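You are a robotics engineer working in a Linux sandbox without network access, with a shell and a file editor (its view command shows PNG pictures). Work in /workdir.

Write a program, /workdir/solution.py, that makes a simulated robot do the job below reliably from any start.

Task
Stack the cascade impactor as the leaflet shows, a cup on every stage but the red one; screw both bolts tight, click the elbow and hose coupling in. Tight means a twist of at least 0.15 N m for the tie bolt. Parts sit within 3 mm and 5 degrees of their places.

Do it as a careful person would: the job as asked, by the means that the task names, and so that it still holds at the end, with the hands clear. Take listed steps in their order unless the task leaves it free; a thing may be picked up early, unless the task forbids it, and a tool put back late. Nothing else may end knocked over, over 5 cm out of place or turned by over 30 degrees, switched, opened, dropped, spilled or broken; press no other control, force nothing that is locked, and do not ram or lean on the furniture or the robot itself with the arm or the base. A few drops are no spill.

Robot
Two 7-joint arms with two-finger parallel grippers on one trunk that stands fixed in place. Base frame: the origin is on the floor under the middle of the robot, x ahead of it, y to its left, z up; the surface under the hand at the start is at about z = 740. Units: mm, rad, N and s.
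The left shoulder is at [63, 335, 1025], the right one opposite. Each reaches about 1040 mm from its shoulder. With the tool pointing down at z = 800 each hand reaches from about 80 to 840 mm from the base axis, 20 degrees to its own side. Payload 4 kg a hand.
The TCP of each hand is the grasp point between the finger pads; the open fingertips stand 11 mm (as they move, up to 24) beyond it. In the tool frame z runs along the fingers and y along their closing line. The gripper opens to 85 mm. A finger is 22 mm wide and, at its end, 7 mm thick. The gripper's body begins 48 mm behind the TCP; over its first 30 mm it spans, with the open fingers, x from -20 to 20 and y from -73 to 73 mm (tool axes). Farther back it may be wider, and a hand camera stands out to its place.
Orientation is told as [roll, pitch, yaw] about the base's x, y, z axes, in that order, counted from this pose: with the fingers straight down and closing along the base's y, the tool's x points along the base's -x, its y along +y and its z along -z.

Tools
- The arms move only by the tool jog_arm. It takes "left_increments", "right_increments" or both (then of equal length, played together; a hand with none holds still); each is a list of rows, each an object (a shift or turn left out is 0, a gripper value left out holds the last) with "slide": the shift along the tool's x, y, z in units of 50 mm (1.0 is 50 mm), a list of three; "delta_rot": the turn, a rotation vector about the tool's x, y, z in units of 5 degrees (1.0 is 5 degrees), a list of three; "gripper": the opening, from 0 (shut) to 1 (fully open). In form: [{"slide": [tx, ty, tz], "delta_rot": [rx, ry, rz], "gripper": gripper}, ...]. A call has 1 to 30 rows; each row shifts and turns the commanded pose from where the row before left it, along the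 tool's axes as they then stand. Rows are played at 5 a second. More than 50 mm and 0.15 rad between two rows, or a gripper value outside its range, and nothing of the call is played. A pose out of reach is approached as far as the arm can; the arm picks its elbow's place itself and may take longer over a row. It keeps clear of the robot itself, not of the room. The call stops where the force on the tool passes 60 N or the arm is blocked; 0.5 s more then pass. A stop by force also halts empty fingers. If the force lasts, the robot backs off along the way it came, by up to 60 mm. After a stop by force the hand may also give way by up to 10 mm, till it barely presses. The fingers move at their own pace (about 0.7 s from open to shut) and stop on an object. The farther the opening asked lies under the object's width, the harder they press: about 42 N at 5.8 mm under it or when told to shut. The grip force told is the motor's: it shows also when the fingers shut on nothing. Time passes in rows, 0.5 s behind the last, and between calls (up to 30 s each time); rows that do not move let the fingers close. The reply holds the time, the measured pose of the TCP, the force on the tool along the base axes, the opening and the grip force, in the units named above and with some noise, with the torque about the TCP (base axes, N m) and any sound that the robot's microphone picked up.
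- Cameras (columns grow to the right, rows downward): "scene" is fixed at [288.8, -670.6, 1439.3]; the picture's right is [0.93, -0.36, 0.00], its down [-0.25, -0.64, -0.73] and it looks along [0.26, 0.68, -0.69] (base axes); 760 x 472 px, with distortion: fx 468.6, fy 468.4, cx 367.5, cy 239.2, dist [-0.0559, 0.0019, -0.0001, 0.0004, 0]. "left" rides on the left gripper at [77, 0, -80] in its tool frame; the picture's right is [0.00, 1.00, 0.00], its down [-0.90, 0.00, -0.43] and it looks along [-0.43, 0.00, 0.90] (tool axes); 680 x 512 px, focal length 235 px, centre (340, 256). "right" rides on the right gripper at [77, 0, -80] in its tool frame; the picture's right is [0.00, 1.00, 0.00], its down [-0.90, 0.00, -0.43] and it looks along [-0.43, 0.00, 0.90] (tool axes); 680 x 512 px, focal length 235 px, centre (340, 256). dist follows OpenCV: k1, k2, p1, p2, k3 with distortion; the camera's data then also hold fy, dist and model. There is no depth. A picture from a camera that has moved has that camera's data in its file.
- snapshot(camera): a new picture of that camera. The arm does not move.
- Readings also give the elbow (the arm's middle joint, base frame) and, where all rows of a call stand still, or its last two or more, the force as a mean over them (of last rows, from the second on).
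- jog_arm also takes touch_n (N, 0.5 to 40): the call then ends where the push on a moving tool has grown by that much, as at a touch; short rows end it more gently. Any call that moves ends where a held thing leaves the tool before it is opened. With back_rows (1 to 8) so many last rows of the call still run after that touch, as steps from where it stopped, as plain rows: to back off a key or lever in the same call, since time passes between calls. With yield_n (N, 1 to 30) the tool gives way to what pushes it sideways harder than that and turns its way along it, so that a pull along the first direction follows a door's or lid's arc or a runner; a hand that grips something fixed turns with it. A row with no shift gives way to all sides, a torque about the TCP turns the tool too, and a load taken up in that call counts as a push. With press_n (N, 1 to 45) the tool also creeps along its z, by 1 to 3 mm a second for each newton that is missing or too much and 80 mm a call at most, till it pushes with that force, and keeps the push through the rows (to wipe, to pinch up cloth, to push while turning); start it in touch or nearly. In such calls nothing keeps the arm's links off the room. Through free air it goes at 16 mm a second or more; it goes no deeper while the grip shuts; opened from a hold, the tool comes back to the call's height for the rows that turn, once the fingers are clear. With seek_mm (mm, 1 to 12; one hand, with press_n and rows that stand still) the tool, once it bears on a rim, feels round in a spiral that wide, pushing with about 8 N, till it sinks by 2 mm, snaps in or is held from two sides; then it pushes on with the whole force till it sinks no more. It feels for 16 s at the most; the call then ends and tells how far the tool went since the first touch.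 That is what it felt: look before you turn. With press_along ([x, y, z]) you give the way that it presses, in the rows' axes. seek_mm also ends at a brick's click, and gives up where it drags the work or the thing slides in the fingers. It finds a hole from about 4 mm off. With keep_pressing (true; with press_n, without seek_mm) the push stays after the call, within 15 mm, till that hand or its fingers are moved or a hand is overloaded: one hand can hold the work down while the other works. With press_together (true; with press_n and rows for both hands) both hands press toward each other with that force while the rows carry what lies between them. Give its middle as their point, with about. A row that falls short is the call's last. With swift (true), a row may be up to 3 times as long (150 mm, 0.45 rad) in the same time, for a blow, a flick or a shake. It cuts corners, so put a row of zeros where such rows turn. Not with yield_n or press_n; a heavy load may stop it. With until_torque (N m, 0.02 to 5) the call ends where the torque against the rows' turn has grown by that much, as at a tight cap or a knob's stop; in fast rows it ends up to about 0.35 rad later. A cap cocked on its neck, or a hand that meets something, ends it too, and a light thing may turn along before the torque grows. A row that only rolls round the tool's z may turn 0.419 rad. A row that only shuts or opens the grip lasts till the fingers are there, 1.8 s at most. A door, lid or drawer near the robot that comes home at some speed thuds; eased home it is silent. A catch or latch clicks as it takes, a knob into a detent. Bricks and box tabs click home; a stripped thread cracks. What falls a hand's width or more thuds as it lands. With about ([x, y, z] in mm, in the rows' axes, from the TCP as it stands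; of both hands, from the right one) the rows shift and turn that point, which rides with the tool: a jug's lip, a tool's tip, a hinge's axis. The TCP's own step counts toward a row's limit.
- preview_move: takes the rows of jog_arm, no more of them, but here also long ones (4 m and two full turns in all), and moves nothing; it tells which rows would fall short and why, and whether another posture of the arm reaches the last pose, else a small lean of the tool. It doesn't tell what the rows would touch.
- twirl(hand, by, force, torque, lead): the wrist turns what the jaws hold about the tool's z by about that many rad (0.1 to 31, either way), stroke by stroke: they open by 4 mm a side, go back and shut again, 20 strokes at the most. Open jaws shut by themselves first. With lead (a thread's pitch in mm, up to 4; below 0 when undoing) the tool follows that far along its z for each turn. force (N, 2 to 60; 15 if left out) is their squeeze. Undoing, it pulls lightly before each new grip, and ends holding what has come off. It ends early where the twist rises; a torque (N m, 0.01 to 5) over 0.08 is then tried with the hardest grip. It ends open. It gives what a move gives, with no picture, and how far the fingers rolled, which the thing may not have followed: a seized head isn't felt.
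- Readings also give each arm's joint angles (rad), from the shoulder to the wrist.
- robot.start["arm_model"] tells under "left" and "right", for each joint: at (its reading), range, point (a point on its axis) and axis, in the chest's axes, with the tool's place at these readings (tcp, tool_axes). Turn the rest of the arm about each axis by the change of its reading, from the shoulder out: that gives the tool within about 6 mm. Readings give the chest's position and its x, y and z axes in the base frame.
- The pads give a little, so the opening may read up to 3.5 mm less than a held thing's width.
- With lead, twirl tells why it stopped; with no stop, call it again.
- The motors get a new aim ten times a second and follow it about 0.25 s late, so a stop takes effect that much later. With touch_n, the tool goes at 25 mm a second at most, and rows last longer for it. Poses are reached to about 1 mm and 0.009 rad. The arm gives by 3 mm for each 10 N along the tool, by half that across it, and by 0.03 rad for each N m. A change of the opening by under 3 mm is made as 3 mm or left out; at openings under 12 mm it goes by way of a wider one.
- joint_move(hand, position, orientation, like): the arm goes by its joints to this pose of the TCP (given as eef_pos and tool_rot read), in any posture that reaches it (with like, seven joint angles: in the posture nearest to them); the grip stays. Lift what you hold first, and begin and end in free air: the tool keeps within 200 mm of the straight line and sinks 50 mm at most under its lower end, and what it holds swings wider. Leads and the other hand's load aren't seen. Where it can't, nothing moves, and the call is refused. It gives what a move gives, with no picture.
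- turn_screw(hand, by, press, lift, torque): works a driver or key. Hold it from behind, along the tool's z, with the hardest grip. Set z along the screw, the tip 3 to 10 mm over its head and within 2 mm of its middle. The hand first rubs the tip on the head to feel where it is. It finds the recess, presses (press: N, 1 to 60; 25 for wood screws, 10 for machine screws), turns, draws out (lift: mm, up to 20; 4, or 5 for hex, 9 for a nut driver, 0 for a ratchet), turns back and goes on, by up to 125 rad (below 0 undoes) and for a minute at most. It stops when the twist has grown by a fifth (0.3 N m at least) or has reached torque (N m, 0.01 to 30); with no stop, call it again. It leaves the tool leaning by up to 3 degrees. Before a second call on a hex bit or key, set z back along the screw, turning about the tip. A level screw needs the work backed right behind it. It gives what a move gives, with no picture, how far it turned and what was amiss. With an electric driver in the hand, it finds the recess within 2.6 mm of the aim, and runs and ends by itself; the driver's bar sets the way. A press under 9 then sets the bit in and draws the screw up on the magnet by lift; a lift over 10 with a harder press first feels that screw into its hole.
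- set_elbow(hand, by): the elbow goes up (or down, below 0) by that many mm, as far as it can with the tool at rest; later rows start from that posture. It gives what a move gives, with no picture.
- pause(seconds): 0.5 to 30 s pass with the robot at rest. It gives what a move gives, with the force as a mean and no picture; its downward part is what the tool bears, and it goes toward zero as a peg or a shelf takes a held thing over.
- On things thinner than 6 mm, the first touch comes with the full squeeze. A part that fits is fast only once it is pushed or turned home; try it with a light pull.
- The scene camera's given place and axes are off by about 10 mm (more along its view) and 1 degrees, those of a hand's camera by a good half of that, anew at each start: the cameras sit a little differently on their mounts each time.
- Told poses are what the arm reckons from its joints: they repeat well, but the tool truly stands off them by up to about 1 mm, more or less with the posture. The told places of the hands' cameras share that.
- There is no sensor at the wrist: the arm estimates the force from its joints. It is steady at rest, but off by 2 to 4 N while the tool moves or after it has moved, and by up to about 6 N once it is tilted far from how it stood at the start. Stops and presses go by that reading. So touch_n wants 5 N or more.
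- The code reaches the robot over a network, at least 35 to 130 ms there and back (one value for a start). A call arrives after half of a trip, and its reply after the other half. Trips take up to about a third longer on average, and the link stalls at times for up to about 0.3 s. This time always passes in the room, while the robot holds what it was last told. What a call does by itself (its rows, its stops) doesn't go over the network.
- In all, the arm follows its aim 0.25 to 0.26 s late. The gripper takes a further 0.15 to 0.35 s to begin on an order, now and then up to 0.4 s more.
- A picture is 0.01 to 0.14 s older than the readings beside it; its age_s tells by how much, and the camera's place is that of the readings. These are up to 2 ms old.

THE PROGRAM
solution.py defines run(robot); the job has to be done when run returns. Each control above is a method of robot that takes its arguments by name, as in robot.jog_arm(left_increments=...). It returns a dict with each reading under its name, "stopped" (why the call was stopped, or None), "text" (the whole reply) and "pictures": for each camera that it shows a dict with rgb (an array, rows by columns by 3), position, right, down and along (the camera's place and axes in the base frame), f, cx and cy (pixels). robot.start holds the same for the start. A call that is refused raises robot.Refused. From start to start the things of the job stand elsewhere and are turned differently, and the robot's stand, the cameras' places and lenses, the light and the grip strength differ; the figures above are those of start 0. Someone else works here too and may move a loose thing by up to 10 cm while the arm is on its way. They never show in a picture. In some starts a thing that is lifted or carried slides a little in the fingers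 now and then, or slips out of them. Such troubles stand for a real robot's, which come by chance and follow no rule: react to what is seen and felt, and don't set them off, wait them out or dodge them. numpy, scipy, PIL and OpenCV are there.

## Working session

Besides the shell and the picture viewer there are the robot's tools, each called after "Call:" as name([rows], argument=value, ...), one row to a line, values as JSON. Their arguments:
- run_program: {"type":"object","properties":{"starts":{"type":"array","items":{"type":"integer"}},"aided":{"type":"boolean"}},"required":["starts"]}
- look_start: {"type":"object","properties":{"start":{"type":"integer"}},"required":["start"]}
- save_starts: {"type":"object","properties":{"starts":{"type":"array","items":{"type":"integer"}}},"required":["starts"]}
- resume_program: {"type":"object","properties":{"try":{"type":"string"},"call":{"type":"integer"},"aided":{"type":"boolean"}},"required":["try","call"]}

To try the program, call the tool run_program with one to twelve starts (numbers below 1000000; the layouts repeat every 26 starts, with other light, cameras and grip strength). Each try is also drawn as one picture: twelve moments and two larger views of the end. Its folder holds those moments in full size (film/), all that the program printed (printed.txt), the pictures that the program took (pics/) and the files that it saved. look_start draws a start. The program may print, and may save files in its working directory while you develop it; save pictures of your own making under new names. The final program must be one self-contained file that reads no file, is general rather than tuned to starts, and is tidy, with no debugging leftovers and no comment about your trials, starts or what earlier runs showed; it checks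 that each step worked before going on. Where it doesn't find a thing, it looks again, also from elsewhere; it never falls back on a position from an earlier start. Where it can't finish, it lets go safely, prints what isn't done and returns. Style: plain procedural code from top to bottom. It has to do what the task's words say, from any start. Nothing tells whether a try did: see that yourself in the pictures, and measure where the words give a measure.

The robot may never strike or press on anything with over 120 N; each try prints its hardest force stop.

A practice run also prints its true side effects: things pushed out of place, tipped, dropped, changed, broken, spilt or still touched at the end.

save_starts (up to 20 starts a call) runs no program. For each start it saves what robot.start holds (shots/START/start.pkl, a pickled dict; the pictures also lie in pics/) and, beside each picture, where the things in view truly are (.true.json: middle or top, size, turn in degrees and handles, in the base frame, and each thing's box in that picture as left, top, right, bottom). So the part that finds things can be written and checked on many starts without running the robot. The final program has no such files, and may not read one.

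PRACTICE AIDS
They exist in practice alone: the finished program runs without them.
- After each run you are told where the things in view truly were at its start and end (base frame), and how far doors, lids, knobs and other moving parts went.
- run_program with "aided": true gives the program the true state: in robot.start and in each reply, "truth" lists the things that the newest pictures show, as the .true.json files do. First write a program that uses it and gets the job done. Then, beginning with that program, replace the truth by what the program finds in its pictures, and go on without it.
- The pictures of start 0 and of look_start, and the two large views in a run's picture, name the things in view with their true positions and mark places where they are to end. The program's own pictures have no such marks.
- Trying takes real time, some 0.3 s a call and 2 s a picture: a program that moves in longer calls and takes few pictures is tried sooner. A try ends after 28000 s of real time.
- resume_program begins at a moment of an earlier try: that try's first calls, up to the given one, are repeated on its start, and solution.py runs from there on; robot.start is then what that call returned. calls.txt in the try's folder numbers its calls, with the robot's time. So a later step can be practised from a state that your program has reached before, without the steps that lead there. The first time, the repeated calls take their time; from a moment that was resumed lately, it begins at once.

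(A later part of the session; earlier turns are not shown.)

```bash
cd /workdir; cat dev/p2.py
```

```text
# ---------------------------------------------------------------- planning
# A stance of a hand is (x, y, z, heading, tilt): its camera is on the side of heading, and its fingers tilt that way.

def attitude(heading, tilt):
    angles = np.stack(np.broadcast_arrays(heading, -np.asarray(tilt)), -1)
    return Rotation.from_euler("ZY", angles).as_matrix() @ np.diag([1.0, -1.0, -1.0])


def pose_of(stance):
    return np.array(stance[:3], float), attitude(stance[3], stance[4])


def stance_of(pose):
    position, rotation = pose
    return np.r_[position, np.arctan2(rotation[0, 1], -rotation[1, 1]), np.arctan2(rotation[2, 0], -rotation[2, 2])]


def raised(stances, height):
    return stances + np.array([0, 0, height, 0, 0])


def wrapped(angle):
    return (angle + np.pi) % (2 * np.pi) - np.pi


def compose(outer, inner):
    return outer[0] + outer[1] @ inner[0], outer[1] @ inner[1]


def relative(outer, pose):
    return (pose[0] - outer[0]) @ outer[1], outer[1].T @ pose[1]


def hand_spheres(gap):
    """The hand's bulk as spheres (x, y, z, radius) in the tool's axes."""
    half, tip = gap / 2, fingertip(gap)
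    finger = [(x, half + 3.5, tip - back, 5.5) for x in (6, -6) for back in (5, 18, 32)]
    finger += [(0, half + 10, tip - 25, 11), (0, half + 12, -22, 17), (0, 0.6 * half + 30, -48, 19),
               (0, 0.4 * half + 37, -72, 19), (0, 20, -55, 20), (60, 22, -145, 26)]
    body = [(0, 0, z, 39) for z in range(-88, -251, -27)]
    body += [(80, 0, -80, 20), (80, 0, -98, 20), (55, 0, -100, 20), (-38, 0, -92, 18), (-38, 0, -115, 18)]
    return np.array(finger + [(x, -y, z, radius) for x, y, z, radius in finger] + body, float)


def load_spheres(name, load):
    """Points on a held part, as spheres without radius in the tool's axes."""
    ring = circle(1, 0, 8).round(6)
    points = np.concatenate([(x, y, z) + rounding * ring + np.sign(ring) * (half_x, half_y, 0)
                             for x, y, half_x, half_y, rounding, bottom, top in BODIES[kind_of(name)]
                             for z in np.linspace(bottom, top, int((top - bottom) / 30) + 2)])
    return np.c_[load[0] + points @ load[1].T, np.zeros(len(points))]


def obstacles(without=()):
    """The prisms of all known parts in the base frame, each with its yaw."""
    prisms = [(*(position + rotation @ (x, y, 0))[:2], *size, position[2] + bottom, position[2] + top, yaw_of(rotation))
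              for name, (position, rotation) in parts.items() if name not in without
              for x, y, *size, bottom, top in BODIES[kind_of(name)]]
    return np.reshape(prisms, (-1, 8))


def unknown_ground():
    """Prisms for whatever may stand beyond the area that the parts lie in."""
    (_, right), (far, left) = world.get("bounds", WORK_AREA)
    return np.array([(x, y, 500, 500, 0, 0, 2000, 0) for x, y in ((far + 600, 0), (far, left + 590), (far, right - 590))])


def distances(points, prisms):
    x, y, half_x, half_y, rounding, bottom, top, yaw = prisms.T
    dx, dy, z = points[..., :1] - x, points[..., 1:2] - y, points[..., 2:3]
    along, across = np.abs(np.cos(yaw) * dx + np.sin(yaw) * dy), np.abs(np.cos(yaw) * dy - np.sin(yaw) * dx)
    level = np.hypot(np.maximum(along - half_x, 0), np.maximum(across - half_y, 0)) - rounding
    upright = np.maximum(bottom - z, z - top)
    return np.hypot(np.maximum(level, 0), np.maximum(upright, 0)) + np.minimum(np.maximum(level, upright), 0)


def crowding(stances, spheres, prisms):
    """A cost for each stance that grows as the spheres near the prisms; a collision costs 100 or more."""
    centres = stances[:, None, :3] + spheres[:, :3] @ attitude(stances[:, 3], stances[:, 4]).transpose(0, 2, 1)
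    clearance = (distances(centres, prisms) - spheres[:, 3:]).min(1)
    return (10 * np.exp(-np.maximum(clearance, 0) / 6) + 50 * np.maximum(2 - clearance, 0)).sum(1)


def shoulder_to_wrist(hand, stances):
    fingers = attitude(stances[:, 3], stances[:, 4])[:, :, 2]
    return stances[:, :3] - 309.5 * fingers - (60, 335 * SIDE[hand], 1025), fingers


def strain(hand, stances):
    """A cost for each stance that grows as the arm nears its full stretch, a straight wrist or the end of roll or tilt."""
    reach, fingers = shoulder_to_wrist(hand, stances)
    length, bearing = np.linalg.norm(reach, axis=1), np.arctan2(reach[:, 1], reach[:, 0])
    forearm = np.arccos(np.clip((length ** 2 + 314 ** 2 - 421 ** 2) / (628 * length), -1, 1)) - np.arcsin(reach[:, 2] / length)
    bend = np.arctan2(-fingers[:, 2], fingers[:, 0] * np.cos(bearing) + fingers[:, 1] * np.sin(bearing)) - forearm
    roll = np.abs(stances[:, 3] - bearing)
    return (np.maximum(length - 685, 0) / 12) ** 2 + 20 * np.maximum(length - 724, 0) \
        + 20 * np.maximum(0.5 - bend, 0) + 600 * np.maximum(0.28 - bend, 0) + 500 * np.maximum(roll - 2.3, 0) \
        + 2000 * np.abs(stances[:, 4] - np.clip(stances[:, 4], BACKWARD, FORWARD))


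def effort(hand, stances):
    """The strain, and a liking for an upright hand that points away from its shoulder and keeps off the other arm."""
    bearing = np.arctan2(stances[:, 1] - 335 * SIDE[hand], stances[:, 0] - 60)
    crossing = np.maximum(-SIDE[hand] * stances[:, 1] - 60, 0) * np.maximum(700 - stances[:, 0], 0)
    return strain(hand, stances) + 0.7 * (stances[:, 3] - bearing) ** 2 + 4 * stances[:, 4] ** 2 + (crossing / 6000) ** 2


def planned_load(kind, tilt, turn):
    """The pose of an upright part in the tool's axes when it is held with this tilt and turn."""
    grip, rotation = GRIPS[kind], attitude(0, tilt)
    corner = np.array([-11 * np.cos(tilt) * (1 - abs(tilt)) * np.copysign(1, tilt), 0, grip["low"]])
    tcp = corner + rotation @ (11 * np.copysign(1, tilt), 0, -fingertip(grip["width"]))
    return relative((tcp, rotation), (np.zeros(3), yawed(turn)))


def lean_of(pose):
    return np.arccos(np.clip(pose[1][2, 2], -1, 1))


def holding_stances(kind, load, pose):
    """The stances that hold a load at a pose: one for each turn in which the part looks the same, two if it leans."""
    tilt, looks, axis = np.arctan2(load[1][0, 2], -load[1][2, 2]), GRIPS[kind]["looks"], pose[1][:, 2]
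    if lean_of(pose) > 0.1:
        headings, tilts = np.arctan2(axis[1], axis[0]) + np.array([0, np.pi]), tilt + np.array([-1, 1]) * lean_of(pose)
    else:
        headings = yaw_of(pose[1]) - yaw_of(attitude(0, tilt) @ load[1]) + 2 * np.pi * np.arange(looks) / looks
        tilts = np.full(looks, tilt)
    return np.c_[pose[0] - attitude(headings, tilts) @ load[0], wrapped(headings), tilts]


def standoff(kind, stances):
    """From where the hand looks at both the part it holds and the place for it."""
    stances = raised(stances, HOVER)
    if kind == "bolt":
        stances[:, :3] -= 70 * parts["base"][1][:, 0]
    elif kind != "coupling":
        stances[:, :2] -= 65 * np.c_[np.cos(stances[:, 3]), np.sin(stances[:, 3])]
    return stances


def best_pick(hand, name, load):
    kind, prisms = kind_of(name), np.r_[obstacles([name]), unknown_ground()]
    grip = GRIPS[kind]
    stances, spheres = holding_stances(kind, load, parts[name]), hand_spheres(grip["opening"])
    costs = effort(hand, stances) + strain(hand, raised(stances, max(grip["rise"], grip["lift"]))) \
        + np.max([crowding(raised(stances, share * grip["rise"]), spheres, prisms) for share in (0, 0.5, 1)], axis=0)
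    return costs.min(), stances[costs.argmin()]


def best_put(hand, name, load, goal):
    kind = kind_of(name)
    grip, prisms = GRIPS[kind], obstacles([name] + stack[-2:] * (kind in ("stage", "cup")))
    stances, spheres = holding_stances(kind, load, goal), hand_spheres(grip["width"] + RELEASE)
    others = [standoff(kind, stances), raised(stances, grip["rise"])]
    if kind == "bolt":
        others.append(stances + np.r_[0.7 * (goal[0] - parts["base"][0])[:2], HOVER, 0, 0])
    costs = effort(hand, stances) + np.max([strain(hand, each) for each in others], axis=0) \
        + np.max([crowding(each, spheres, prisms) for each in (stances, *others)], axis=0)
    if kind in CLEAR_VIEW:
        costs += 40 * np.maximum(np.abs(wrapped(stances[:, 3] - yaw_of(goal[1]) - CLEAR_VIEW[kind])) - 0.4, 0) ** 2
    if kind == "bolt":
        costs += 60 * np.maximum(stances[:, 4] - 0.2, 0)
    return costs.min(), stances[costs.argmin()]


def plan_grip(name, goal):
    """The cheapest way to bring a part to its goal: (cost, hand, load, stance to pick it in)."""
    kind, choices = kind_of(name), []
    for hand in SIDE:
        for tilt in np.radians(GRIPS[kind]["tilts"]):
            for turn in np.radians(GRIPS[kind]["turns"]):
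                load = planned_load(kind, tilt, turn)
                cost, stance = best_pick(hand, name, load)
                if cost < min((choice[0] for choice in choices), default=np.inf):
                    choices.append((cost + best_put(hand, name, load, goal)[0], hand, load, stance))
    return min(choices, key=lambda choice: choice[0])


def free_spot(hand, name, tilts):
    """A clear place on the table for a part, and the heading in which the hand can take all these tilts there."""
    kind, prisms, (low, high) = kind_of(name), np.r_[obstacles([name]), unknown_ground()], world["bounds"]
    spots = grid(20, *(high - low) / 2) + np.r_[(low + high) / 2, world["table"]]
    spots = spots[distances(spots + 6 * UP, prisms).min(1) > GRIPS[kind]["width"] / 2 + 14]
    spheres, choices = hand_spheres(GRIPS[kind]["opening"]), []
    for spot in spots:
        stances = [holding_stances(kind, planned_load(kind, tilt, 0), (spot, np.eye(3))) for tilt in tilts]
        costs = np.max([effort(hand, each) + strain(hand, raised(each, 55)) for each in stances], axis=0)
        if costs.min() < 100:
            costs += np.max([crowding(each, spheres, prisms) for each in stances], axis=0)
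        choices.append((costs.min() + np.linalg.norm(spot - parts[name][0]) / 100, spot, stances[0][costs.argmin()]))
    return min(choices, key=lambda choice: choice[0])


def between(corners, spacing=20):
    """Stances all along a way."""
    counts = [int(np.linalg.norm((end - start) * (1, 1, 1, 100, 200)) / spacing) + 1 for start, end in zip(corners, corners[1:])]
    return np.concatenate([np.linspace(start, end, count + 1)[1:] for start, end, count in zip(corners, corners[1:], counts)])


def candidate_ways(start, goal, floor):
    """Ways between two stances that go across no lower than floor: straight, or by a point aside or near the goal."""
    ways = [[start, goal]] if np.linalg.norm(goal[:2] - start[:2]) < 40 or min(start[2], goal[2]) > floor else []
    for height in floor + np.r_[0, 15, 30:270:30]:
        first, last = (np.r_[stance[:2], max(stance[2], height), stance[3:]] for stance in (start, goal))
        ways.append([start, first, last, goal])
        stops = [(first + last) / 2 + np.r_[aside, 0, 0] for aside in np.r_[circle(90, 0, 8), circle(180, 0, 8)]]
        if last[2] > first[2] + 10:
            stops += [last + np.r_[aside, 0, 0] for aside in np.r_[np.zeros((1, 3)), circle(60, 0, 8), circle(130, 0, 8)]]
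        for stop in stops:
            stop[:3] = *np.clip(stop[:2], *world.get("bounds", WORK_AREA)), first[2]
            ways.append([start, first, stop, last, goal])
    return ways


def hazard(stances, load, prisms):
    """A cost for each stance of what a slip would do there: how far the load falls, and whether onto something."""
    fall = stances[:, 2] + (attitude(0, stances[:, 4])[:, 2] @ load[:, :3].T).min(1) - world["table"]
    landed = stances - np.outer(fall, (0, 0, 1, 0, 0))
    return fall / 60 + np.minimum(crowding(landed, load, prisms) / 100, 1)


def plan_way(hand, goal, opening):
    """The corners of a short and clear way from where the hand is to a stance. A held part is carried low."""
    arm, start = arms[hand], stance_of(arms[hand]["aim"])
    load = load_spheres(arm["held"], arm["load"]) if arm["held"] else np.zeros((0, 4))
    spheres = np.r_[hand_spheres(max(opening, arm["gap"])), load]
    other = arms["left" if hand == "right" else "right"]["pose"][0]
    prisms = np.r_[obstacles([arm["held"]]), [(*other[:2], 0, 0, 90, other[2] - 30, 2000, 0)]]
    lowest = min((spheres[:, :3] @ attitude(0, stance[4])[2] - spheres[:, 3]).min() for stance in (start, goal))
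    floor = max(world["table"] + (33 if arm["held"] else 65) - lowest, min(start[2], goal[2]) - 0.01)
    ways, best = candidate_ways(start, goal, floor), (np.inf, None)
    lengths = [np.linalg.norm(np.diff(way, axis=0)[:, :3], axis=1).sum() for way in ways]
    for index in np.argsort(lengths, kind="stable"):
        stances = between(ways[index])
        cost = lengths[index] / 50 + strain(hand, stances).max()
        if cost < best[0] and arm["held"]:
            cost += hazard(stances, load, prisms).mean() * lengths[index] / 20
        if cost < best[0]:
            cost += crowding(stances, spheres, prisms).sum()
        if cost < best[0]:
            best = (cost, ways[index][1:])
    if best[0] > 120: print("    way cost", round(best[0]), np.round(best[1], 2).tolist())  # DBG
    return best[1]


# ---------------------------------------------------------------- moving

def read(reply):
    """Keep the readings of a reply."""
    for hand, arm in arms.items():
        rotation = Rotation.from_euler("xyz", reply[hand + "_tool_rot"]).as_matrix() @ np.diag([-1.0, 1.0, -1.0])
        arm.update(pose=(np.array(reply[hand + "_eef_pos"], float), rotation), gap=reply[hand + "_finger_gap"],
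                   force=np.array(reply[hand + "_wrist_force"], float), roll=reply[hand + "_joint angles"][6])
    world["reply"] = reply  # DBG
    return reply


def jog(robot, hand, rows, **options):
    """Play rows. Raises RuntimeError where a held part is lost or the arm is stopped unasked."""
    arm = arms[hand]
    for first in range(0, len(rows), 30):
        reply = read(robot.jog_arm(**{hand + "_increments": rows[first:first + 30]}, **options))
        if reply["stopped"]:
            break
    name = arm["held"]
    if name and (arm["gap"] < GRIPS[kind_of(name)]["width"] - 4 or "left the tool" in (reply["stopped"] or "")):
        print("    lost at", (compose(arm["pose"], arm["load"])[0] - parts[name][0]).round(), arm["gap"])  # DBG
        arm.update(held=None, aim=arm["pose"])
        raise RuntimeError(f"{name} slipped out of the fingers")
    if reply["stopped"] and not options:
        arm["aim"] = arm["pose"]
        raise RuntimeError(f"the {hand} arm was stopped: {reply['stopped']}")
    return reply


def still(count):
    return [dict(slide=[0, 0, 0])] * count


def move(robot, hand, poses, step=35, opening=None, settle=3, **options):
    """Go through these poses in straight lines, step mm a row, and let the arm settle.

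    Rows count from the commanded pose, which is not told: "aim" follows it and is drawn gently toward the readings.
    """
    arm, rows, origin = arms[hand], [], arms[hand]["aim"][0]
    for position, rotation in poses:
        start, axes = arm["aim"]
        turn = Rotation.from_matrix(axes.T @ rotation).as_rotvec()
        count = int(np.ceil(max(np.linalg.norm(position - start) / step, np.linalg.norm(turn) / 0.12) - 0.01))
        for row in range(count):
            slide = (position - start) / count @ axes @ spin(turn * row / count)
            rows.append(dict(slide=(slide / 50).tolist(), delta_rot=(np.degrees(turn) / count / 5).tolist()))
        if count:
            arm["aim"] = (position, rotation)
            rows += still(1)
    rows += still(settle)
    if opening is not None:
        rows[0] = dict(rows[0], gripper=opening / 85)
    reply = jog(robot, hand, rows, **options)
    if reply["stopped"]:
        line = unit(arm["aim"][0] - origin)
        arm["aim"] = (origin + line * (line @ (arm["pose"][0] - origin)), arm["aim"][1])
    miss, twist = arm["pose"][0] - arm["aim"][0], Rotation.from_matrix(arm["pose"][1] @ arm["aim"][1].T).as_rotvec()
    if step < 25: print("      err", miss.round(1), (twist * 1000).round(), "touch" * bool(reply["stopped"]))  # DBG
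    if settle and (np.linalg.norm(miss) > 6 or np.linalg.norm(twist) > 0.04):
        print("    resync", hand, miss.round(1), twist.round(3))  # DBG
        arm["aim"] = arm["pose"]
    elif settle > 2 and "touch_n" not in options:
        arm["aim"] = (arm["aim"][0] + 0.25 * miss, spin(0.2 * twist) @ arm["aim"][1])
    return reply


def rise(robot, hand, height, **options):
    position, rotation = arms[hand]["aim"]
    move(robot, hand, [(position + height * UP, rotation)], **options)


def lower(robot, hand, stance, entry, beyond):
    """Sink into a stance, by feel over the last entry mm. Returns how far above it the hand ended."""
    move(robot, hand, [pose_of(raised(stance, entry + 4))], step=8)
    move(robot, hand, [pose_of(raised(stance, -beyond))], step=2.5, settle=2, touch_n=7)
    print("    end", (arms[hand]["pose"][0] - stance[:3]).round(1), arms[hand]["force"])  # DBG
    return arms[hand]["pose"][0][2] - stance[2]


def travel(robot, hand, stance, opening=None):
    """Go to a stance by a clear way, with the other hand out of it."""
    for other in SIDE:
        if other != hand:
            park(robot, other)
    arms[hand]["parked"] = False
    for _ in range(2):
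        way = plan_way(hand, stance, opening or 0)
        move(robot, hand, [pose_of(corner) for corner in way], opening=opening)
        if np.linalg.norm(arms[hand]["pose"][0] - stance[:3]) < 6:
            return
    raise RuntimeError(f"the {hand} hand does not get to {stance[:3].round()}")


def rest_stance(hand):
    return np.array([380, 290 * SIDE[hand], 1040, 0, 0.0])


def park(robot, hand):
    """Bring a hand to rest, and its arm into the elbow-up posture that the plans count on."""
    arm, rest = arms[hand], rest_stance(hand)
    if not arm["parked"]:
        move(robot, hand, [pose_of(corner) for corner in plan_way(hand, rest, 0)], step=45, settle=0)
        try:
            read(robot.joint_move(hand=hand, position=rest[:3].tolist(), orientation=[0, 0, np.pi], like=REST_JOINTS))
            print("    parked", hand, np.round(world["reply"][hand + "_joint angles"], 2), (arm["pose"][0] - rest[:3]).round(1))  # DBG
        except robot.Refused:
            print("    joint move refused")  # DBG
            read(robot.set_elbow(hand=hand, by=200))
        arm["parked"] = True


def centre_wrist(robot, hand):
    """Roll the wrist to the middle of its range, where the camera points away from the shoulder."""
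    position, rotation = arms[hand]["aim"]
    roll = -SIDE[hand] * arms[hand]["roll"]
    count = int(abs(roll) / 0.4) + 1
    jog(robot, hand, [dict(delta_rot=[0, 0, np.degrees(roll) / count / 5])] * count + still(2))
    arms[hand]["aim"] = (position, rotation @ spin(roll * UP))


def unfold(robot, hand):
    """Draw a hand back from wherever it starts."""
    arms[hand].update(aim=arms[hand]["pose"], parked=False)
    move(robot, hand, [(rest_stance(hand)[:3], arms[hand]["aim"][1])], opening=85)
    centre_wrist(robot, hand)
    park(robot, hand)


def set_fingers(robot, hand, opening):
    jog(robot, hand, [dict(gripper=max(opening, 0) / 85)])


def press(robot, hand, force, rows, **options):
    """Push straight down with a force. Returns whether something was heard to snap in."""
    down = (-UP @ arms[hand]["aim"][1]).tolist()
    reply = jog(robot, hand, still(rows), press_n=force, press_along=down, **options)
    arms[hand]["aim"] = arms[hand]["pose"]
    return "heard: snap" in reply["text"]


def look(robot, hand):
    arm = arms[hand]
    reply = robot.snapshot(camera=hand)
    world["truth"] = reply.get("truth", [])  # DBG
    return make_view(reply["pictures"][hand], arm["pose"], arm["gap"], arm["mount"])
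```

```bash
cd /workdir; cat dev/p3.py
```

```text
# ---------------------------------------------------------------- keeping track of the parts

def survey(robot, hand, lookouts, lowest=245):
    """Pictures from above these spots, with the fingers now wide and now narrow."""
    views = []
    for (x, y), opening in zip(lookouts, (85, 36, 85, 36)):
        stances = np.array([(x, y, world["table"] + z, 0, 0.26) for z in range(lowest, 370, 20)])
        costs = stances[:, 2] / 50 + strain(hand, stances) + crowding(stances, hand_spheres(85), obstacles())
        travel(robot, hand, stances[costs.argmin()], opening)
        views.append(look(robot, hand))
    return views


def take_stock(views, names):
    """Look for these parts all over the table. Returns the names of those that were not seen."""
    unseen = list(names)
    if any(name in RACK_PLACES for name in names):
        rating, rack = find_rack(views)
        standing = {name: rack_pose(rack, name) for name in RACK_PLACES if name in names and rating > 0.6}
        print("    rack", round(rating, 2), [round(rate(views, standing_shape(name), pose), 2) for name, pose in standing.items()])  # DBG
        for name, pose in standing.items():
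            if rate(views, standing_shape(name), pose) > 0.2:
                parts.update({"rack": rack, name: pose})
                unseen.remove(name)
    for kind, count in (("base", 8), ("cone", 8), ("stage", 20), ("cup", 30)):
        wanted, known = [name for name in unseen if kind_of(name) == kind], obstacles(unseen)
        found = [(rating, pose) for rating, pose in (candidates(views, kind, world["table"], count) if wanted else [])
                 if rating > 0.36 and distances(pose[0] + 6 * UP, known).min(initial=99) > 12]
        misfits = np.array([[colour_misfit(views, pose, name) if kind == "stage" else 0 for _, pose in found]
                            for name in wanted]).reshape(len(wanted), len(found))
        for row, column in zip(*linear_sum_assignment(misfits - [60 * rating for rating, _ in found])):
            print("    stock", wanted[row], found[column][1][0].round(), round(found[column][0], 2), round(misfits[row, column]), len(found))  # DBG
            if misfits[row, column] < 24:
                parts[wanted[row]] = found[column][1]
                unseen.remove(wanted[row])
    if "base" in names and "base" not in unseen:
        parts["socket"] = compose(parts["base"], (SOCKET, np.eye(3)))
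    return unseen


def search(robot, names, views):
    """Find these parts in the views at hand, else by looking round. Raises RuntimeError where that fails."""
    unseen = take_stock(views, names)
    first = "left" if names[0] in parts and parts[names[0]][0][1] > 0 else "right"
    for lookouts in (OTHER_LOOKOUTS, LOOKOUTS):
        views = []
        for hand in sorted(SIDE, key=lambda hand: hand != first):
            if unseen:
                views += survey(robot, hand, lookouts * (1, SIDE[hand]))
                unseen = take_stock(views, unseen)
    if unseen:
        raise RuntimeError(f"cannot find: {', '.join(unseen)}")
    spots = np.array([position[:2] for position, _ in parts.values()] + list(world.get("bounds", [])))
    world["bounds"] = np.array([spots.min(0), spots.max(0)])


def without_others(view, name):
    """The view with the outlines of all other parts blanked out."""
    mask = view["open"].copy()
    for other in set(parts) - {name}:
        for pixel in project(view, shown_outline(view, SHAPES[kind_of(other)], parts[other])[0]):
            cv2.circle(mask, pixel.round().astype(int).tolist(), 2, 0, -1)
    return dict(view, open=mask)


def find_fallen(views, name):
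    """Look for a stage or cup near its last place, in any way that it may lie.

    Returns the likeliest: its rating, its pose as a disc with the upper face up, and whether that face is the underside.
    """
    kind, known, views = kind_of(name), obstacles([name]), [without_others(view, name) for view in views]
    middle, area = BODIES[kind][0][-1] / 2 * UP, parts[name][0][:2] + [[-150], [150]]
    edges = edges_on_plane(views, world["table"] + 15, area)
    edges = [each[np.argsort(-edges[2])[:4000]] for each in edges]
    levels, guesses, found = world["table"] + np.arange(0, 41, 4), [], []
    for lean in np.radians(np.arange(0, 91, 12.5)):
        for direction in circle(1, 0, int(28 * np.sin(lean)) + 1):
            rotation = spin(lean * direction)
            for shape in (SHAPES[kind], SHAPES["overturned " + kind]):
                votes = ring_votes(edges, shape, rotation[:, 2], levels, area)
                cells = np.argwhere(votes > 0.5 * votes.max())
                spots = np.c_[area[0] + 2 * cells[:, 1:], levels[cells[:, 0]]]
                strengths = votes[tuple(cells.T)] * (distances(spots + rotation @ middle, known).min(1) > 4)
                guesses.append((strengths.max(), shape, (spots[strengths.argmax()], rotation)))
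    for _, shape, pose in sorted(guesses, key=lambda guess: -guess[0])[:24]:
        pose = fit(views, shape, pose, (5, 5, 5, 0.2, 0.2, 0), pose[1], middle, (3.0, 2.0, 1.5, 1.0, 0.6))
        clear = distances(pose[0] + pose[1] @ middle, known).min() > 4.5
        if clear and (kind == "cup" or colour_misfit(views, pose, name) < 24):
            found.append((sum(evidence(view, shape, pose).sum() for view in views), shape, pose))
    world["found"] = sorted(found, key=lambda item: -item[0])  # DBG
    if not found:
        return 0.0, None, False
    _, shape, pose = max(found, key=lambda item: item[0])
    overturned = rate(views, SHAPES["cup floor"], pose) < 0.25 if kind == "cup" else shape is not SHAPES[kind]
    return rate(views, shape, pose), pose, overturned


def standing_shape(name):
    """The shape of a part as it shows where it stands, less what has been put on it."""
    kind = kind_of(name)
    if kind == "base" and stack:
        top = max(parts[each][0][2] for each in stack if each in STAGES) - world["table"] + 25
        return dict(SHAPES[kind], humps=SHAPES[kind]["humps"] + [(0, 0, 28, BASE_SEAT - 1, top)])
    if name in STAGES and name in stack and name != stack[-1]:
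        return SHAPES["filled stage"]
    return SHAPES[dict(bolt="knob", coupling="sunk coupling").get(kind, kind)]


def sight(view, name, least=0.0):
    """Correct a part's pose, if it is off by least mm, from a view that should show it. False if it is not there."""
    shape, (position, rotation) = standing_shape(name), parts[name]
    turns = np.radians(np.arange(-7.5, 8, 2.5)) if name == "cone" else [0]
    poses = [best_shift([view], shape, (position, yawed(turn) @ rotation), grid(1.5, 6, 6)) for turn in turns]
    poses = [fit([view], shape, pose, (3, 3, 0, 0, 0, 0.05 if "lines" in shape else 0)) for pose in poses]
    rating, pose = max(((rate([view], shape, pose), pose) for pose in poses), key=lambda item: item[0])
    print(f"    sight {name} r={rating:.2f} moved {(pose[0] - parts[name][0]).round(1)} yaw {np.degrees(yaw_of(pose[1] @ parts[name][1].T)):.1f}", true_error(name, pose))  # DBG
    if rating < (0.2 if name == "base" else 0.3):
        return False
    toward = unit((view["eye"] - position) * (1, 1, 0))
    nearer = (pose[0] - position) @ toward
    if slanting(view) and abs(nearer) < 4:
        pose = (pose[0] - 0.7 * nearer * toward, pose[1])
    if np.linalg.norm(pose[0] - position) >= least:
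        parts[name] = pose
    return True


def sight_load(view, hand):
    """Correct how the held part sits in the fingers, in case it has slid or swung.

    The grasp is believed unless the picture clearly tells otherwise, or the part has already missed its place.
    """
    arm = arms[hand]
    kind, tool = kind_of(arm["held"]), arm["pose"]
    shape, pivot = SHAPES[kind], (GRIPS[kind]["low"] + 5) * UP
    expected = compose(tool, arm["load"])
    swings = np.radians(np.arange(-12, 12.5, 1.0 if kind == "bolt" else 4.0))
    guesses = [turned(expected, swing * tool[1][:, 1], expected[0] + expected[1] @ pivot) for swing in swings]
    reach, trust = (15, 0.0) if arm["misses"] else (6, 0.14)
    axes = np.c_[np.cross(tool[1][:, 1], UP), tool[1][:, 1], UP]
    shifts = grid(1.0, 0, 0, 9) if slanting(view) else grid(1.5, reach, 0, 9) @ tool[1].T
    guesses = [best_shift([view], shape, guess, shifts) for guess in guesses]
    guesses = sorted(guesses, key=lambda guess: -evidence(view, shape, guess).sum())[:3]
    twist = 0.05 if "lines" in shape else 0
    ahead, down = (0.1, 1.0) if slanting(view) else (1.0, 0.1)
    steady = fit([view], shape, expected, (ahead, 0.3, down, 0, 0, twist), axes, pivot)
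    slid = max((fit([view], shape, guess, (3 * ahead, 0.3, 3, 0, 0.1, twist), axes, pivot) for guess in guesses),
               key=lambda pose: evidence(view, shape, pose).sum())
    pose = slid if evidence(view, shape, slid).sum() > (evidence(view, shape, steady) + trust).sum() else steady
    for tag, each in (("steady", steady), ("slid", slid)): print(f"    load {tag}{'*' if each is pose else ''} r={evidence(view, shape, each).mean() + 0.25:.2f} n={len(evidence(view, shape, each))} {((each[0] - expected[0]) @ axes).round(1)} {np.degrees(Rotation.from_matrix(each[1] @ expected[1].T).as_rotvec() @ axes).round(1)}", true_error(arm["held"], each))  # DBG
    if evidence(view, shape, pose).sum() > 0:
        arm["load"] = relative(tool, pose)


def true_error(name, pose):  # DBG
    kind = kind_of(name)  # DBG
    centre = pose[0] + pose[1][:, 2] * dict(stage=12.5, cup=6.5, cone=29, bolt=93, elbow=35, coupling=20, base=18, socket=0)[kind]  # DBG
    near = [t for t in world["truth"] if kind in t["name"] and np.linalg.norm(t["centre"] - centre) < 18]  # DBG
    near.sort(key=lambda t: np.linalg.norm(t["centre"] - centre))  # DBG
    return f"| true err {(centre - near[0]['centre']).round(1)} at {near[0]['centre']} tilt {near[0]['tilt']} yaw {near[0]['yaw']}" if near else ""  # DBG
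  # DBG
  # DBG
def footing(name):
    """The part that this one goes onto."""
    kind = kind_of(name)
    if kind == "coupling":
        return "socket"
    if kind == "bolt" or not stack:
        return "base"
    return "cone" if kind == "elbow" else [each for each in stack if each in STAGES][-1]


def place_for(name):
    """The pose that a part is to end in."""
    kind, base, below = kind_of(name), parts["base"], parts[footing(name)][0]
    if kind == "bolt":
        return compose(base, (np.array([0, POST_Y if name == "bolt 1" else -POST_Y, BOLT_SEAT]), np.eye(3)))
    seat = dict(cup=CUP_SEAT, elbow=ELBOW_SEAT, coupling=COUPLING_SEAT).get(kind, STAGE_PITCH if stack else BASE_SEAT)
    return below + seat * UP, base[1] @ yawed(np.pi if kind == "elbow" else 0)


# ---------------------------------------------------------------- handling

def nearest(stances, stance):
    return stances[np.abs(stances[:, 3] - stance[3]).argmin()]


def grasp(robot, hand, name, stance):
    """Close the fingers on the part between them and lift it."""
    arm, grip = arms[hand], GRIPS[kind_of(name)]
    set_fingers(robot, hand, grip["width"] - 7)
    print("    gap", arm["gap"], "q", np.round(world["reply"][hand + "_joint angles"], 2))  # DBG
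    if abs(arm["gap"] - grip["width"]) > 2.5:
        raise RuntimeError(f"the fingers did not close on {name}")
    position, rotation = relative(arm["pose"], parts[name])
    squared = spin(np.cross(rotation[:, 2], rotation[:, 2] * (1, 0, 1))) @ rotation
    arm.update(held=name, misses=0, load=(position * (1, 0, 1), squared))
    rise(robot, hand, grip["lift"], step=12, settle=0)


def take(robot, name):
    """Pick a part up. Returns the hand that holds it."""
    grip = GRIPS[kind_of(name)]
    for _ in range(4):
        cost, hand, load, stance = plan_grip(name, place_for(name))
        print(f"{name} t={world['reply']['clock']} {hand} cost {cost:.1f} at {stance[:3].round()} {np.degrees(stance[3:]).round()}")  # DBG
        if cost > 150:
            raise RuntimeError(f"no hand can get at {name}")
        travel(robot, hand, raised(stance, grip["rise"]), grip["opening"])
        view, before = look(robot, hand), parts[name]
        if not sight(view, name):
            search(robot, [name], [view])
        elif np.linalg.norm(parts[name][0] - before[0]) < 8:
            break
    else:
        raise RuntimeError(f"{name} does not stay where it is seen")
    stance = nearest(holding_stances(kind_of(name), load, parts[name]), stance)
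    if lower(robot, hand, stance, min(grip["rise"] - 14, 22), 0) > 2.5:
        raise RuntimeError(f"the fingers met something on the way down to {name}")
    grasp(robot, hand, name, stance)
    return hand


def line_up(robot, hand, name):
    """Hold a part beside its place and look at both. Returns the stance that puts it there."""
    arm, kind = arms[hand], kind_of(name)
    for _ in range(4):
        cost, stance = best_put(hand, name, arm["load"], place_for(name))
        print(f"  put cost {cost:.1f} at {stance[:3].round()} {np.degrees(stance[3:]).round()}")  # DBG
        travel(robot, hand, standoff(kind, stance[None])[0])
        view = look(robot, hand)
        sight_load(view, hand)
        if not (sight(view, "cone") and sight(view, "base", least=4) if kind == "bolt" else sight(view, footing(name))):
            raise RuntimeError(f"the place for {name} is not where it was")
        better = nearest(holding_stances(kind, arm["load"], place_for(name)), stance)
        if np.linalg.norm(better[:3] - stance[:3]) < 8 and np.abs(better[3:] - stance[3:]).max() < 0.06:
            return better
    raise RuntimeError(f"{name} does not keep still in the fingers")


def slot_way(stance, goal):
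    """The poses that bring a hanging bolt round the end of the cone's ear and sideways into its slot."""
    centre, axes = parts["cone"]
    outward = axes[:, 1] * np.sign(axes[:, 1] @ (goal[0] - centre))
    spots = [centre + out * outward - front * parts["base"][1][:, 0] for out, front in ((76, 25), (76, 0), (66, 0), (POST_Y, 0))]
    return [pose_of(stance + np.r_[(spot - goal[0])[:2], HOVER, 0, 0]) for spot in spots]


def tap(robot, hand, stance, offset):
    """How far above its stance the coupling comes to bear when it is set down with this offset."""
    height = lower(robot, hand, stance + np.r_[offset, 0, 0], GRIPS["coupling"]["entry"], -4)
    arms[hand]["aim"] = arms[hand]["pose"]
    return height


def find_mouth(robot, hand, stance):
    """Tap the coupling's tip on the socket's rim and then round the mouth. Returns whether it sank in.

    The taps spread mostly along the camera's line of sight, where the picture tells least.
    """
    rim = tap(robot, hand, stance, -5.5 * parts["base"][1][:, 0])
    offsets = sorted(grid(1.7, 5.2, 1.8), key=lambda offset: np.hypot(offset[0], 1.8 * offset[1]))
    return any(tap(robot, hand, stance, yawed(stance[3]) @ offset) < rim - 0.9 for offset in offsets)


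def click_in(robot, hand, stance):
    """Push a part home from the mouth of its place, try it with a light pull, and push it home again."""
    arm = arms[hand]
    snapped = press(robot, hand, 22, 15) or press(robot, hand, 32, 15)
    print("    press", (arm["pose"][0] - stance[:3]).round(1), arm["force"])  # DBG
    press(robot, hand, 1, 12)
    seated, pull = arm["pose"][0][2], 1.5 * UP @ arm["aim"][1] / 50
    popped = "heard: pop" in jog(robot, hand, [dict(slide=pull.tolist())] * 3 + still(3))["text"]
    fast = snapped and not popped and arm["pose"][0][2] < seated + 3.6
    print("    pull", round(arm["pose"][0][2] - seated, 1), arm["force"])  # DBG
    jog(robot, hand, [dict(slide=(-pull).tolist())] * 3)
    press(robot, hand, 10, 6)
    press(robot, hand, 1, 6)
    print("    rest", (arm["pose"][0] - stance[:3]).round(1), arm["force"])  # DBG
    return fast


def in_countersink(robot, hand, stance, goal):
    """Lower a bolt and tell whether its tip is in the post. Where it stands high, compare it with the post's rim."""
    height = lower(robot, hand, stance, GRIPS["bolt"]["entry"], 4)
    if height > 1.3:
        rim = lower(robot, hand, stance + np.r_[8 * unit((goal[0] - parts["base"][0])[:2]), 0, 0, 0], height + 2, 4)
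        return lower(robot, hand, stance, height + 2, 4) < rim - 1.2
    return height > -2


def centre_stack(robot, hand, stance, goal):
    """Use the play between the stages to bring the top one over the middle of the base. Returns its new pose."""
    inward = np.r_[np.clip((parts["base"][0] - goal[0])[:2], -2.5, 2.5), 0]
    if np.abs(inward).max() < 0.6:
        return goal
    position, rotation = pose_of(stance)
    move(robot, hand, [(position + 2 * UP, rotation), (position + 2 * UP + inward, rotation), (position + inward, rotation)],
         step=3, settle=2)
    return goal[0] + inward, goal[1]


def let_go(robot, hand, height=50):
    """Open the fingers and rise clear."""
    arm = arms[hand]
    arm["held"] = None
    set_fingers(robot, hand, min(arm["gap"] + RELEASE, 85))
    rise(robot, hand, height, step=15)


def check_place(robot, hand, name):
    """Raises RuntimeError unless the part is seen where it was let go."""
    goal = parts[name]
    if not sight(look(robot, hand), name):
        raise RuntimeError(f"{name} is not seen in its place")
    offset, twist = relative(goal, parts[name])
    if np.linalg.norm(offset) > 2.8 or abs(yaw_of(twist)) > 0.05:
        raise RuntimeError(f"{name} does not sit in its place")


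def put(robot, hand, name):
    """Set the held part into its place and check that it sits there."""
    kind = kind_of(name)
    grip, stance, goal = GRIPS[kind], line_up(robot, hand, name), place_for(name)
    way = slot_way(stance, goal) if kind == "bolt" else [pose_of(raised(stance, HOVER))]
    move(robot, hand, way[:3], step=15)
    if kind == "bolt" and move(robot, hand, way[3:], step=3, settle=2, touch_n=7)["stopped"]:
        move(robot, hand, way[2::-1], step=8)
        raise RuntimeError(f"{name} missed the slot")
    if kind == "coupling":
        seated = find_mouth(robot, hand, stance) and click_in(robot, hand, stance)
    elif kind == "elbow":
        seated = lower(robot, hand, stance, grip["entry"], 1) < 6 and click_in(robot, hand, stance)
    elif kind == "bolt":
        seated = in_countersink(robot, hand, stance, goal)
    else:
        seated = abs(lower(robot, hand, stance, grip["entry"], 1)) < 2.8
    if not seated:
        move(robot, hand, way[::-1], step=8)
        raise RuntimeError(f"{name} did not go into its place")
    if kind in ("stage", "cone"):
        goal = centre_stack(robot, hand, stance, goal)
    let_go(robot, hand, grip["rise"])
    parts[name] = goal
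    if kind not in PUSH_FITS:
        check_place(robot, hand, name)


def put_back(robot, hand):
    """Set a held part down where it was taken from."""
    name = arms[hand]["held"]
    stance, lift = best_pick(hand, name, arms[hand]["load"])[1], GRIPS[kind_of(name)]["lift"]
    travel(robot, hand, raised(stance, lift))
    if lower(robot, hand, stance, lift - 8, 4) > 8:
        rise(robot, hand, 20, step=8)
        raise RuntimeError(f"{name} does not go back where it was")
    let_go(robot, hand)


def other_face(kind, pose):
    """The pose of a stage or cup, taken as a plain disc, told from its other face."""
    return compose(pose, (BODIES[kind][0][-1] * UP, spin([np.pi, 0, 0])))


def set_down(robot, hand, pose, heading):
    """Lay the held part on the table in this pose and open the fingers a little."""
    arm = arms[hand]
    name, kind = arm["held"], kind_of(arm["held"])
    stance = nearest(holding_stances(kind, arm["load"], pose), heading)
    if np.linalg.norm(stance[:2] - arm["aim"][0][:2]) > 50:
        travel(robot, hand, raised(stance, 30))
    if lower(robot, hand, stance, 8, 5) > 8:
        raise RuntimeError(f"there is something under {name}")
    arm["held"], parts[name] = None, pose
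    set_fingers(robot, hand, GRIPS[kind]["width"] + RELEASE)


def turn_over(robot, hand, name, heading):
    """Turn over the disc between the open fingers: onto its rim, where they take a new grip, and on from there."""
    kind, flat = kind_of(name), parts[name]
    radius, height = BODIES[kind][0][4], BODIES[kind][0][-1]
    rim = compose((flat[0], yawed(heading[3])), (np.array([-height / 2, 0, radius]), spin([0, np.pi / 2, 0])))
    for start, tilt, end in ((flat, FORWARD, rim), (other_face(kind, rim), BACKWARD, flat)):
        parts[name] = start
        stance = nearest(holding_stances(kind, planned_load(kind, tilt, 0), start), heading)
        move(robot, hand, [pose_of(raised(corner, 8)) for corner in (stance_of(arms[hand]["aim"]), stance)], settle=0)
        lower(robot, hand, stance, 2, 0)
        grasp(robot, hand, name, stance)
        set_down(robot, hand, end, heading)


def stand_up(robot, name, overturned):
    """Lay a stage or cup that has fallen badly flat on a free spot, right side up."""
    kind, grip = kind_of(name), GRIPS[kind_of(name)]
    cost, stance, hand, tilt = min(((*best_pick(hand, name, planned_load(kind, tilt, 0)), hand, tilt) for hand in SIDE
                                    for tilt in np.linspace(BACKWARD, FORWARD, 19)), key=lambda choice: choice[0] + 4 * choice[3] ** 2)
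    room, spot, heading = free_spot(hand, name, np.linspace(BACKWARD, FORWARD, 4) if overturned else [tilt])
    print(f"stand up {name} {overturned} t={world['reply']['clock']} {hand} cost {cost:.1f} at {stance[:3].round()} {np.degrees(stance[3:]).round()} tilt {np.degrees(tilt):.0f} room {room:.1f} {spot.round()} {np.degrees(heading[3]):.0f}")  # DBG
    if max(cost, room) > 150:
        raise RuntimeError(f"there is no room to stand {name} up")
    travel(robot, hand, raised(stance, grip["rise"]), grip["opening"])
    if lower(robot, hand, stance, 35, 0) > 5:
        raise RuntimeError(f"the fingers met something on the way down to {name}")
    grasp(robot, hand, name, stance)
    set_down(robot, hand, (spot, np.eye(3)), heading)
    if overturned:
        turn_over(robot, hand, name, heading)
    rise(robot, hand, grip["rise"], step=15)


def look_round(robot, name):
    """Look closely round the last place of a stage or cup, and stand it up if need be. False if it is not there."""
    spot = np.clip(parts[name][0][:2], (450, -600), (800, 600))
    views = survey(robot, "left" if spot[1] > 0 else "right", spot + CLOSE_LOOKOUTS, 105)
    rating, pose, overturned = find_fallen(views, name)
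    print(f"fallen {name} r={rating:.2f} over {overturned}", pose and (f"lean {np.degrees(lean_of(pose)):.0f} at {pose[0].round()}", true_error(name, pose)))  # DBG
    if rating < 0.36:
        return False
    parts[name] = pose
    if overturned or lean_of(pose) > 0.1 or pose[0][2] > world["table"] + 5:
        stand_up(robot, name, overturned)
    parts[name] = (np.r_[parts[name][0][:2], world["table"]], np.eye(3))
    return True


def install(robot, name):
    """Bring a part to its place. Where that goes wrong, look again; after three misses, take it afresh."""
    for _ in range(8):
        hand = next((hand for hand in SIDE if arms[hand]["held"] == name), None)
        try:
            if hand and arms[hand]["misses"] >= 3:
                put_back(robot, hand)
                if not stack:
                    search(robot, ["base"], [look(robot, hand)])
                hand = None
            put(robot, hand or take(robot, name), name)
            stack.append(name)
            return
        except RuntimeError as trouble:
            print(f"{trouble}; trying again")
            for hand, arm in arms.items():
                if arm["held"]:
                    arm["misses"] += 1
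                elif not arm["parked"] and arm["pose"][0][2] < world["table"] + 260:
                    let_go(robot, hand)
    raise RuntimeError(f"{name} could not be put in its place")


def next_cup():
    """The farthest loose cup that can be had well, as the stack will grow in front of it."""
    loose = sorted((name for name in CUPS if name not in stack), key=lambda name: -parts[name][0][0])
    return min(loose, key=lambda name: plan_grip(name, place_for(name))[0] // 15)


def twirl_stance(name):
    """The hand and its stance for turning a bolt's knob, leaning as little as the reach allows.

    The fingertips keep one height: low enough for the knob when it is home, and above the slope of the cone.
    """
    choices, middle = [], np.r_[parts[name][0][:2], world["table"] + BOLT_HOME + KNOB_TOP - 1.5]
    for hand in SIDE:
        heading = np.arctan2(middle[1] - 335 * SIDE[hand], middle[0] - 60)
        for tilt in np.radians(np.arange(0, 16, 0.5)):
            stance = np.r_[middle - attitude(heading, tilt)[:, 2] * (fingertip(24) - 5), heading, tilt]
            length = np.linalg.norm(shoulder_to_wrist(hand, stance[None])[0])
            choices.append((tilt + max(length - 724, 0), length, hand, stance))
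    return min(choices, key=lambda choice: choice[:2])[2:]


def tighten(robot, name):
    """Screw a bolt down until it resists twice over, and check that it went down."""
    hand, stance = twirl_stance(name)
    print(f"tighten {name} t={world['reply']['clock']} {hand} {stance[:3].round()} {np.degrees(stance[3:]).round(1)}")  # DBG
    arm, above, rolled = arms[hand], raised(stance, 38) + (0, 0, 0, 0, 0.1), 0
    for _ in range(3):
        travel(robot, hand, above, 33)
        if not sight(look(robot, hand), name):
            raise RuntimeError(f"the knob of {name} is not where it was")
        stance = twirl_stance(name)[1]
        move(robot, hand, [pose_of(raised(stance, 24))], step=8, settle=0)
        lower(robot, hand, stance, 14, 0)
        for _ in range(7):
            reply = read(robot.twirl(hand=hand, by=31, force=15, lead=0.15, torque=0.3))
            print("    twirl", reply["fingers rolled"], reply["strokes"], reply["stopped"], (arm["pose"][0] - stance[:3]).round(1), arm["force"], reply[hand + "_moment"], np.round(reply[hand + "_joint angles"], 2))  # DBG
            rolled += reply["fingers rolled"]
            resists = "torque" in (reply["stopped"] or "")
            tight = resists and abs(reply["fingers rolled"]) < 0.3
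            if tight or (reply["stopped"] and not resists):
                break
        arm["aim"] = arm["pose"]
        if arm["gap"] < 30:
            set_fingers(robot, hand, 33)
        rise(robot, hand, 24, step=8)
        centre_wrist(robot, hand)
        move(robot, hand, [pose_of(above)])
        height = max(BOLT_SEAT - THREAD_PITCH * rolled / (2 * np.pi), BOLT_HOME)
        parts[name] = (np.r_[parts[name][0][:2], world["table"] + height], parts[name][1])
        if tight and height < BOLT_HOME + 1.5:
            return
    raise RuntimeError(f"{name} did not get tight")


# ---------------------------------------------------------------- the job

def get_ready(robot):
    """Bring the arms to rest, find how the cameras sit and where everything is."""
    read(robot.start)
    for hand in SIDE:
        unfold(robot, hand)
    views, tables = [], []
    for hand in SIDE:
        own, table = calibrate(hand, survey(robot, hand, LOOKOUTS * (1, SIDE[hand])))
        views += own
        tables.append(table)
    world["table"] = np.mean(tables)
    search(robot, ["base", "cone", *STAGES, *RACK_PLACES, *CUPS], views)
    print("tables", np.round(tables, 1), "base", parts["base"][0].round(1), np.degrees(yaw_of(parts["base"][1])).round(1))  # DBG


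def run(robot):
    steps = [step for stage in STAGES for step in (stage, "cup")][:-1]
    steps += ["cone", "bolt 1", "bolt 2", "tighten bolt 1", "tighten bolt 2", "elbow", "coupling"]
    try:
        get_ready(robot)
        while steps:
            if steps[0].startswith("tighten"):
                tighten(robot, steps[0].removeprefix("tighten "))
            else:
                install(robot, next_cup() if steps[0] == "cup" else steps[0])
            steps.pop(0)
    except (RuntimeError, robot.Refused) as trouble:
        print(f"Stopped: {trouble}. Not done: {', '.join(steps)}.")
    for hand in SIDE:
        try:
            if arms[hand]["held"]:
                put_back(robot, hand)
            park(robot, hand)
        except (RuntimeError, robot.Refused) as trouble:
            print(f"The {hand} hand is not at rest: {trouble}.")
    if not steps:
        print("The impactor is assembled.")
```

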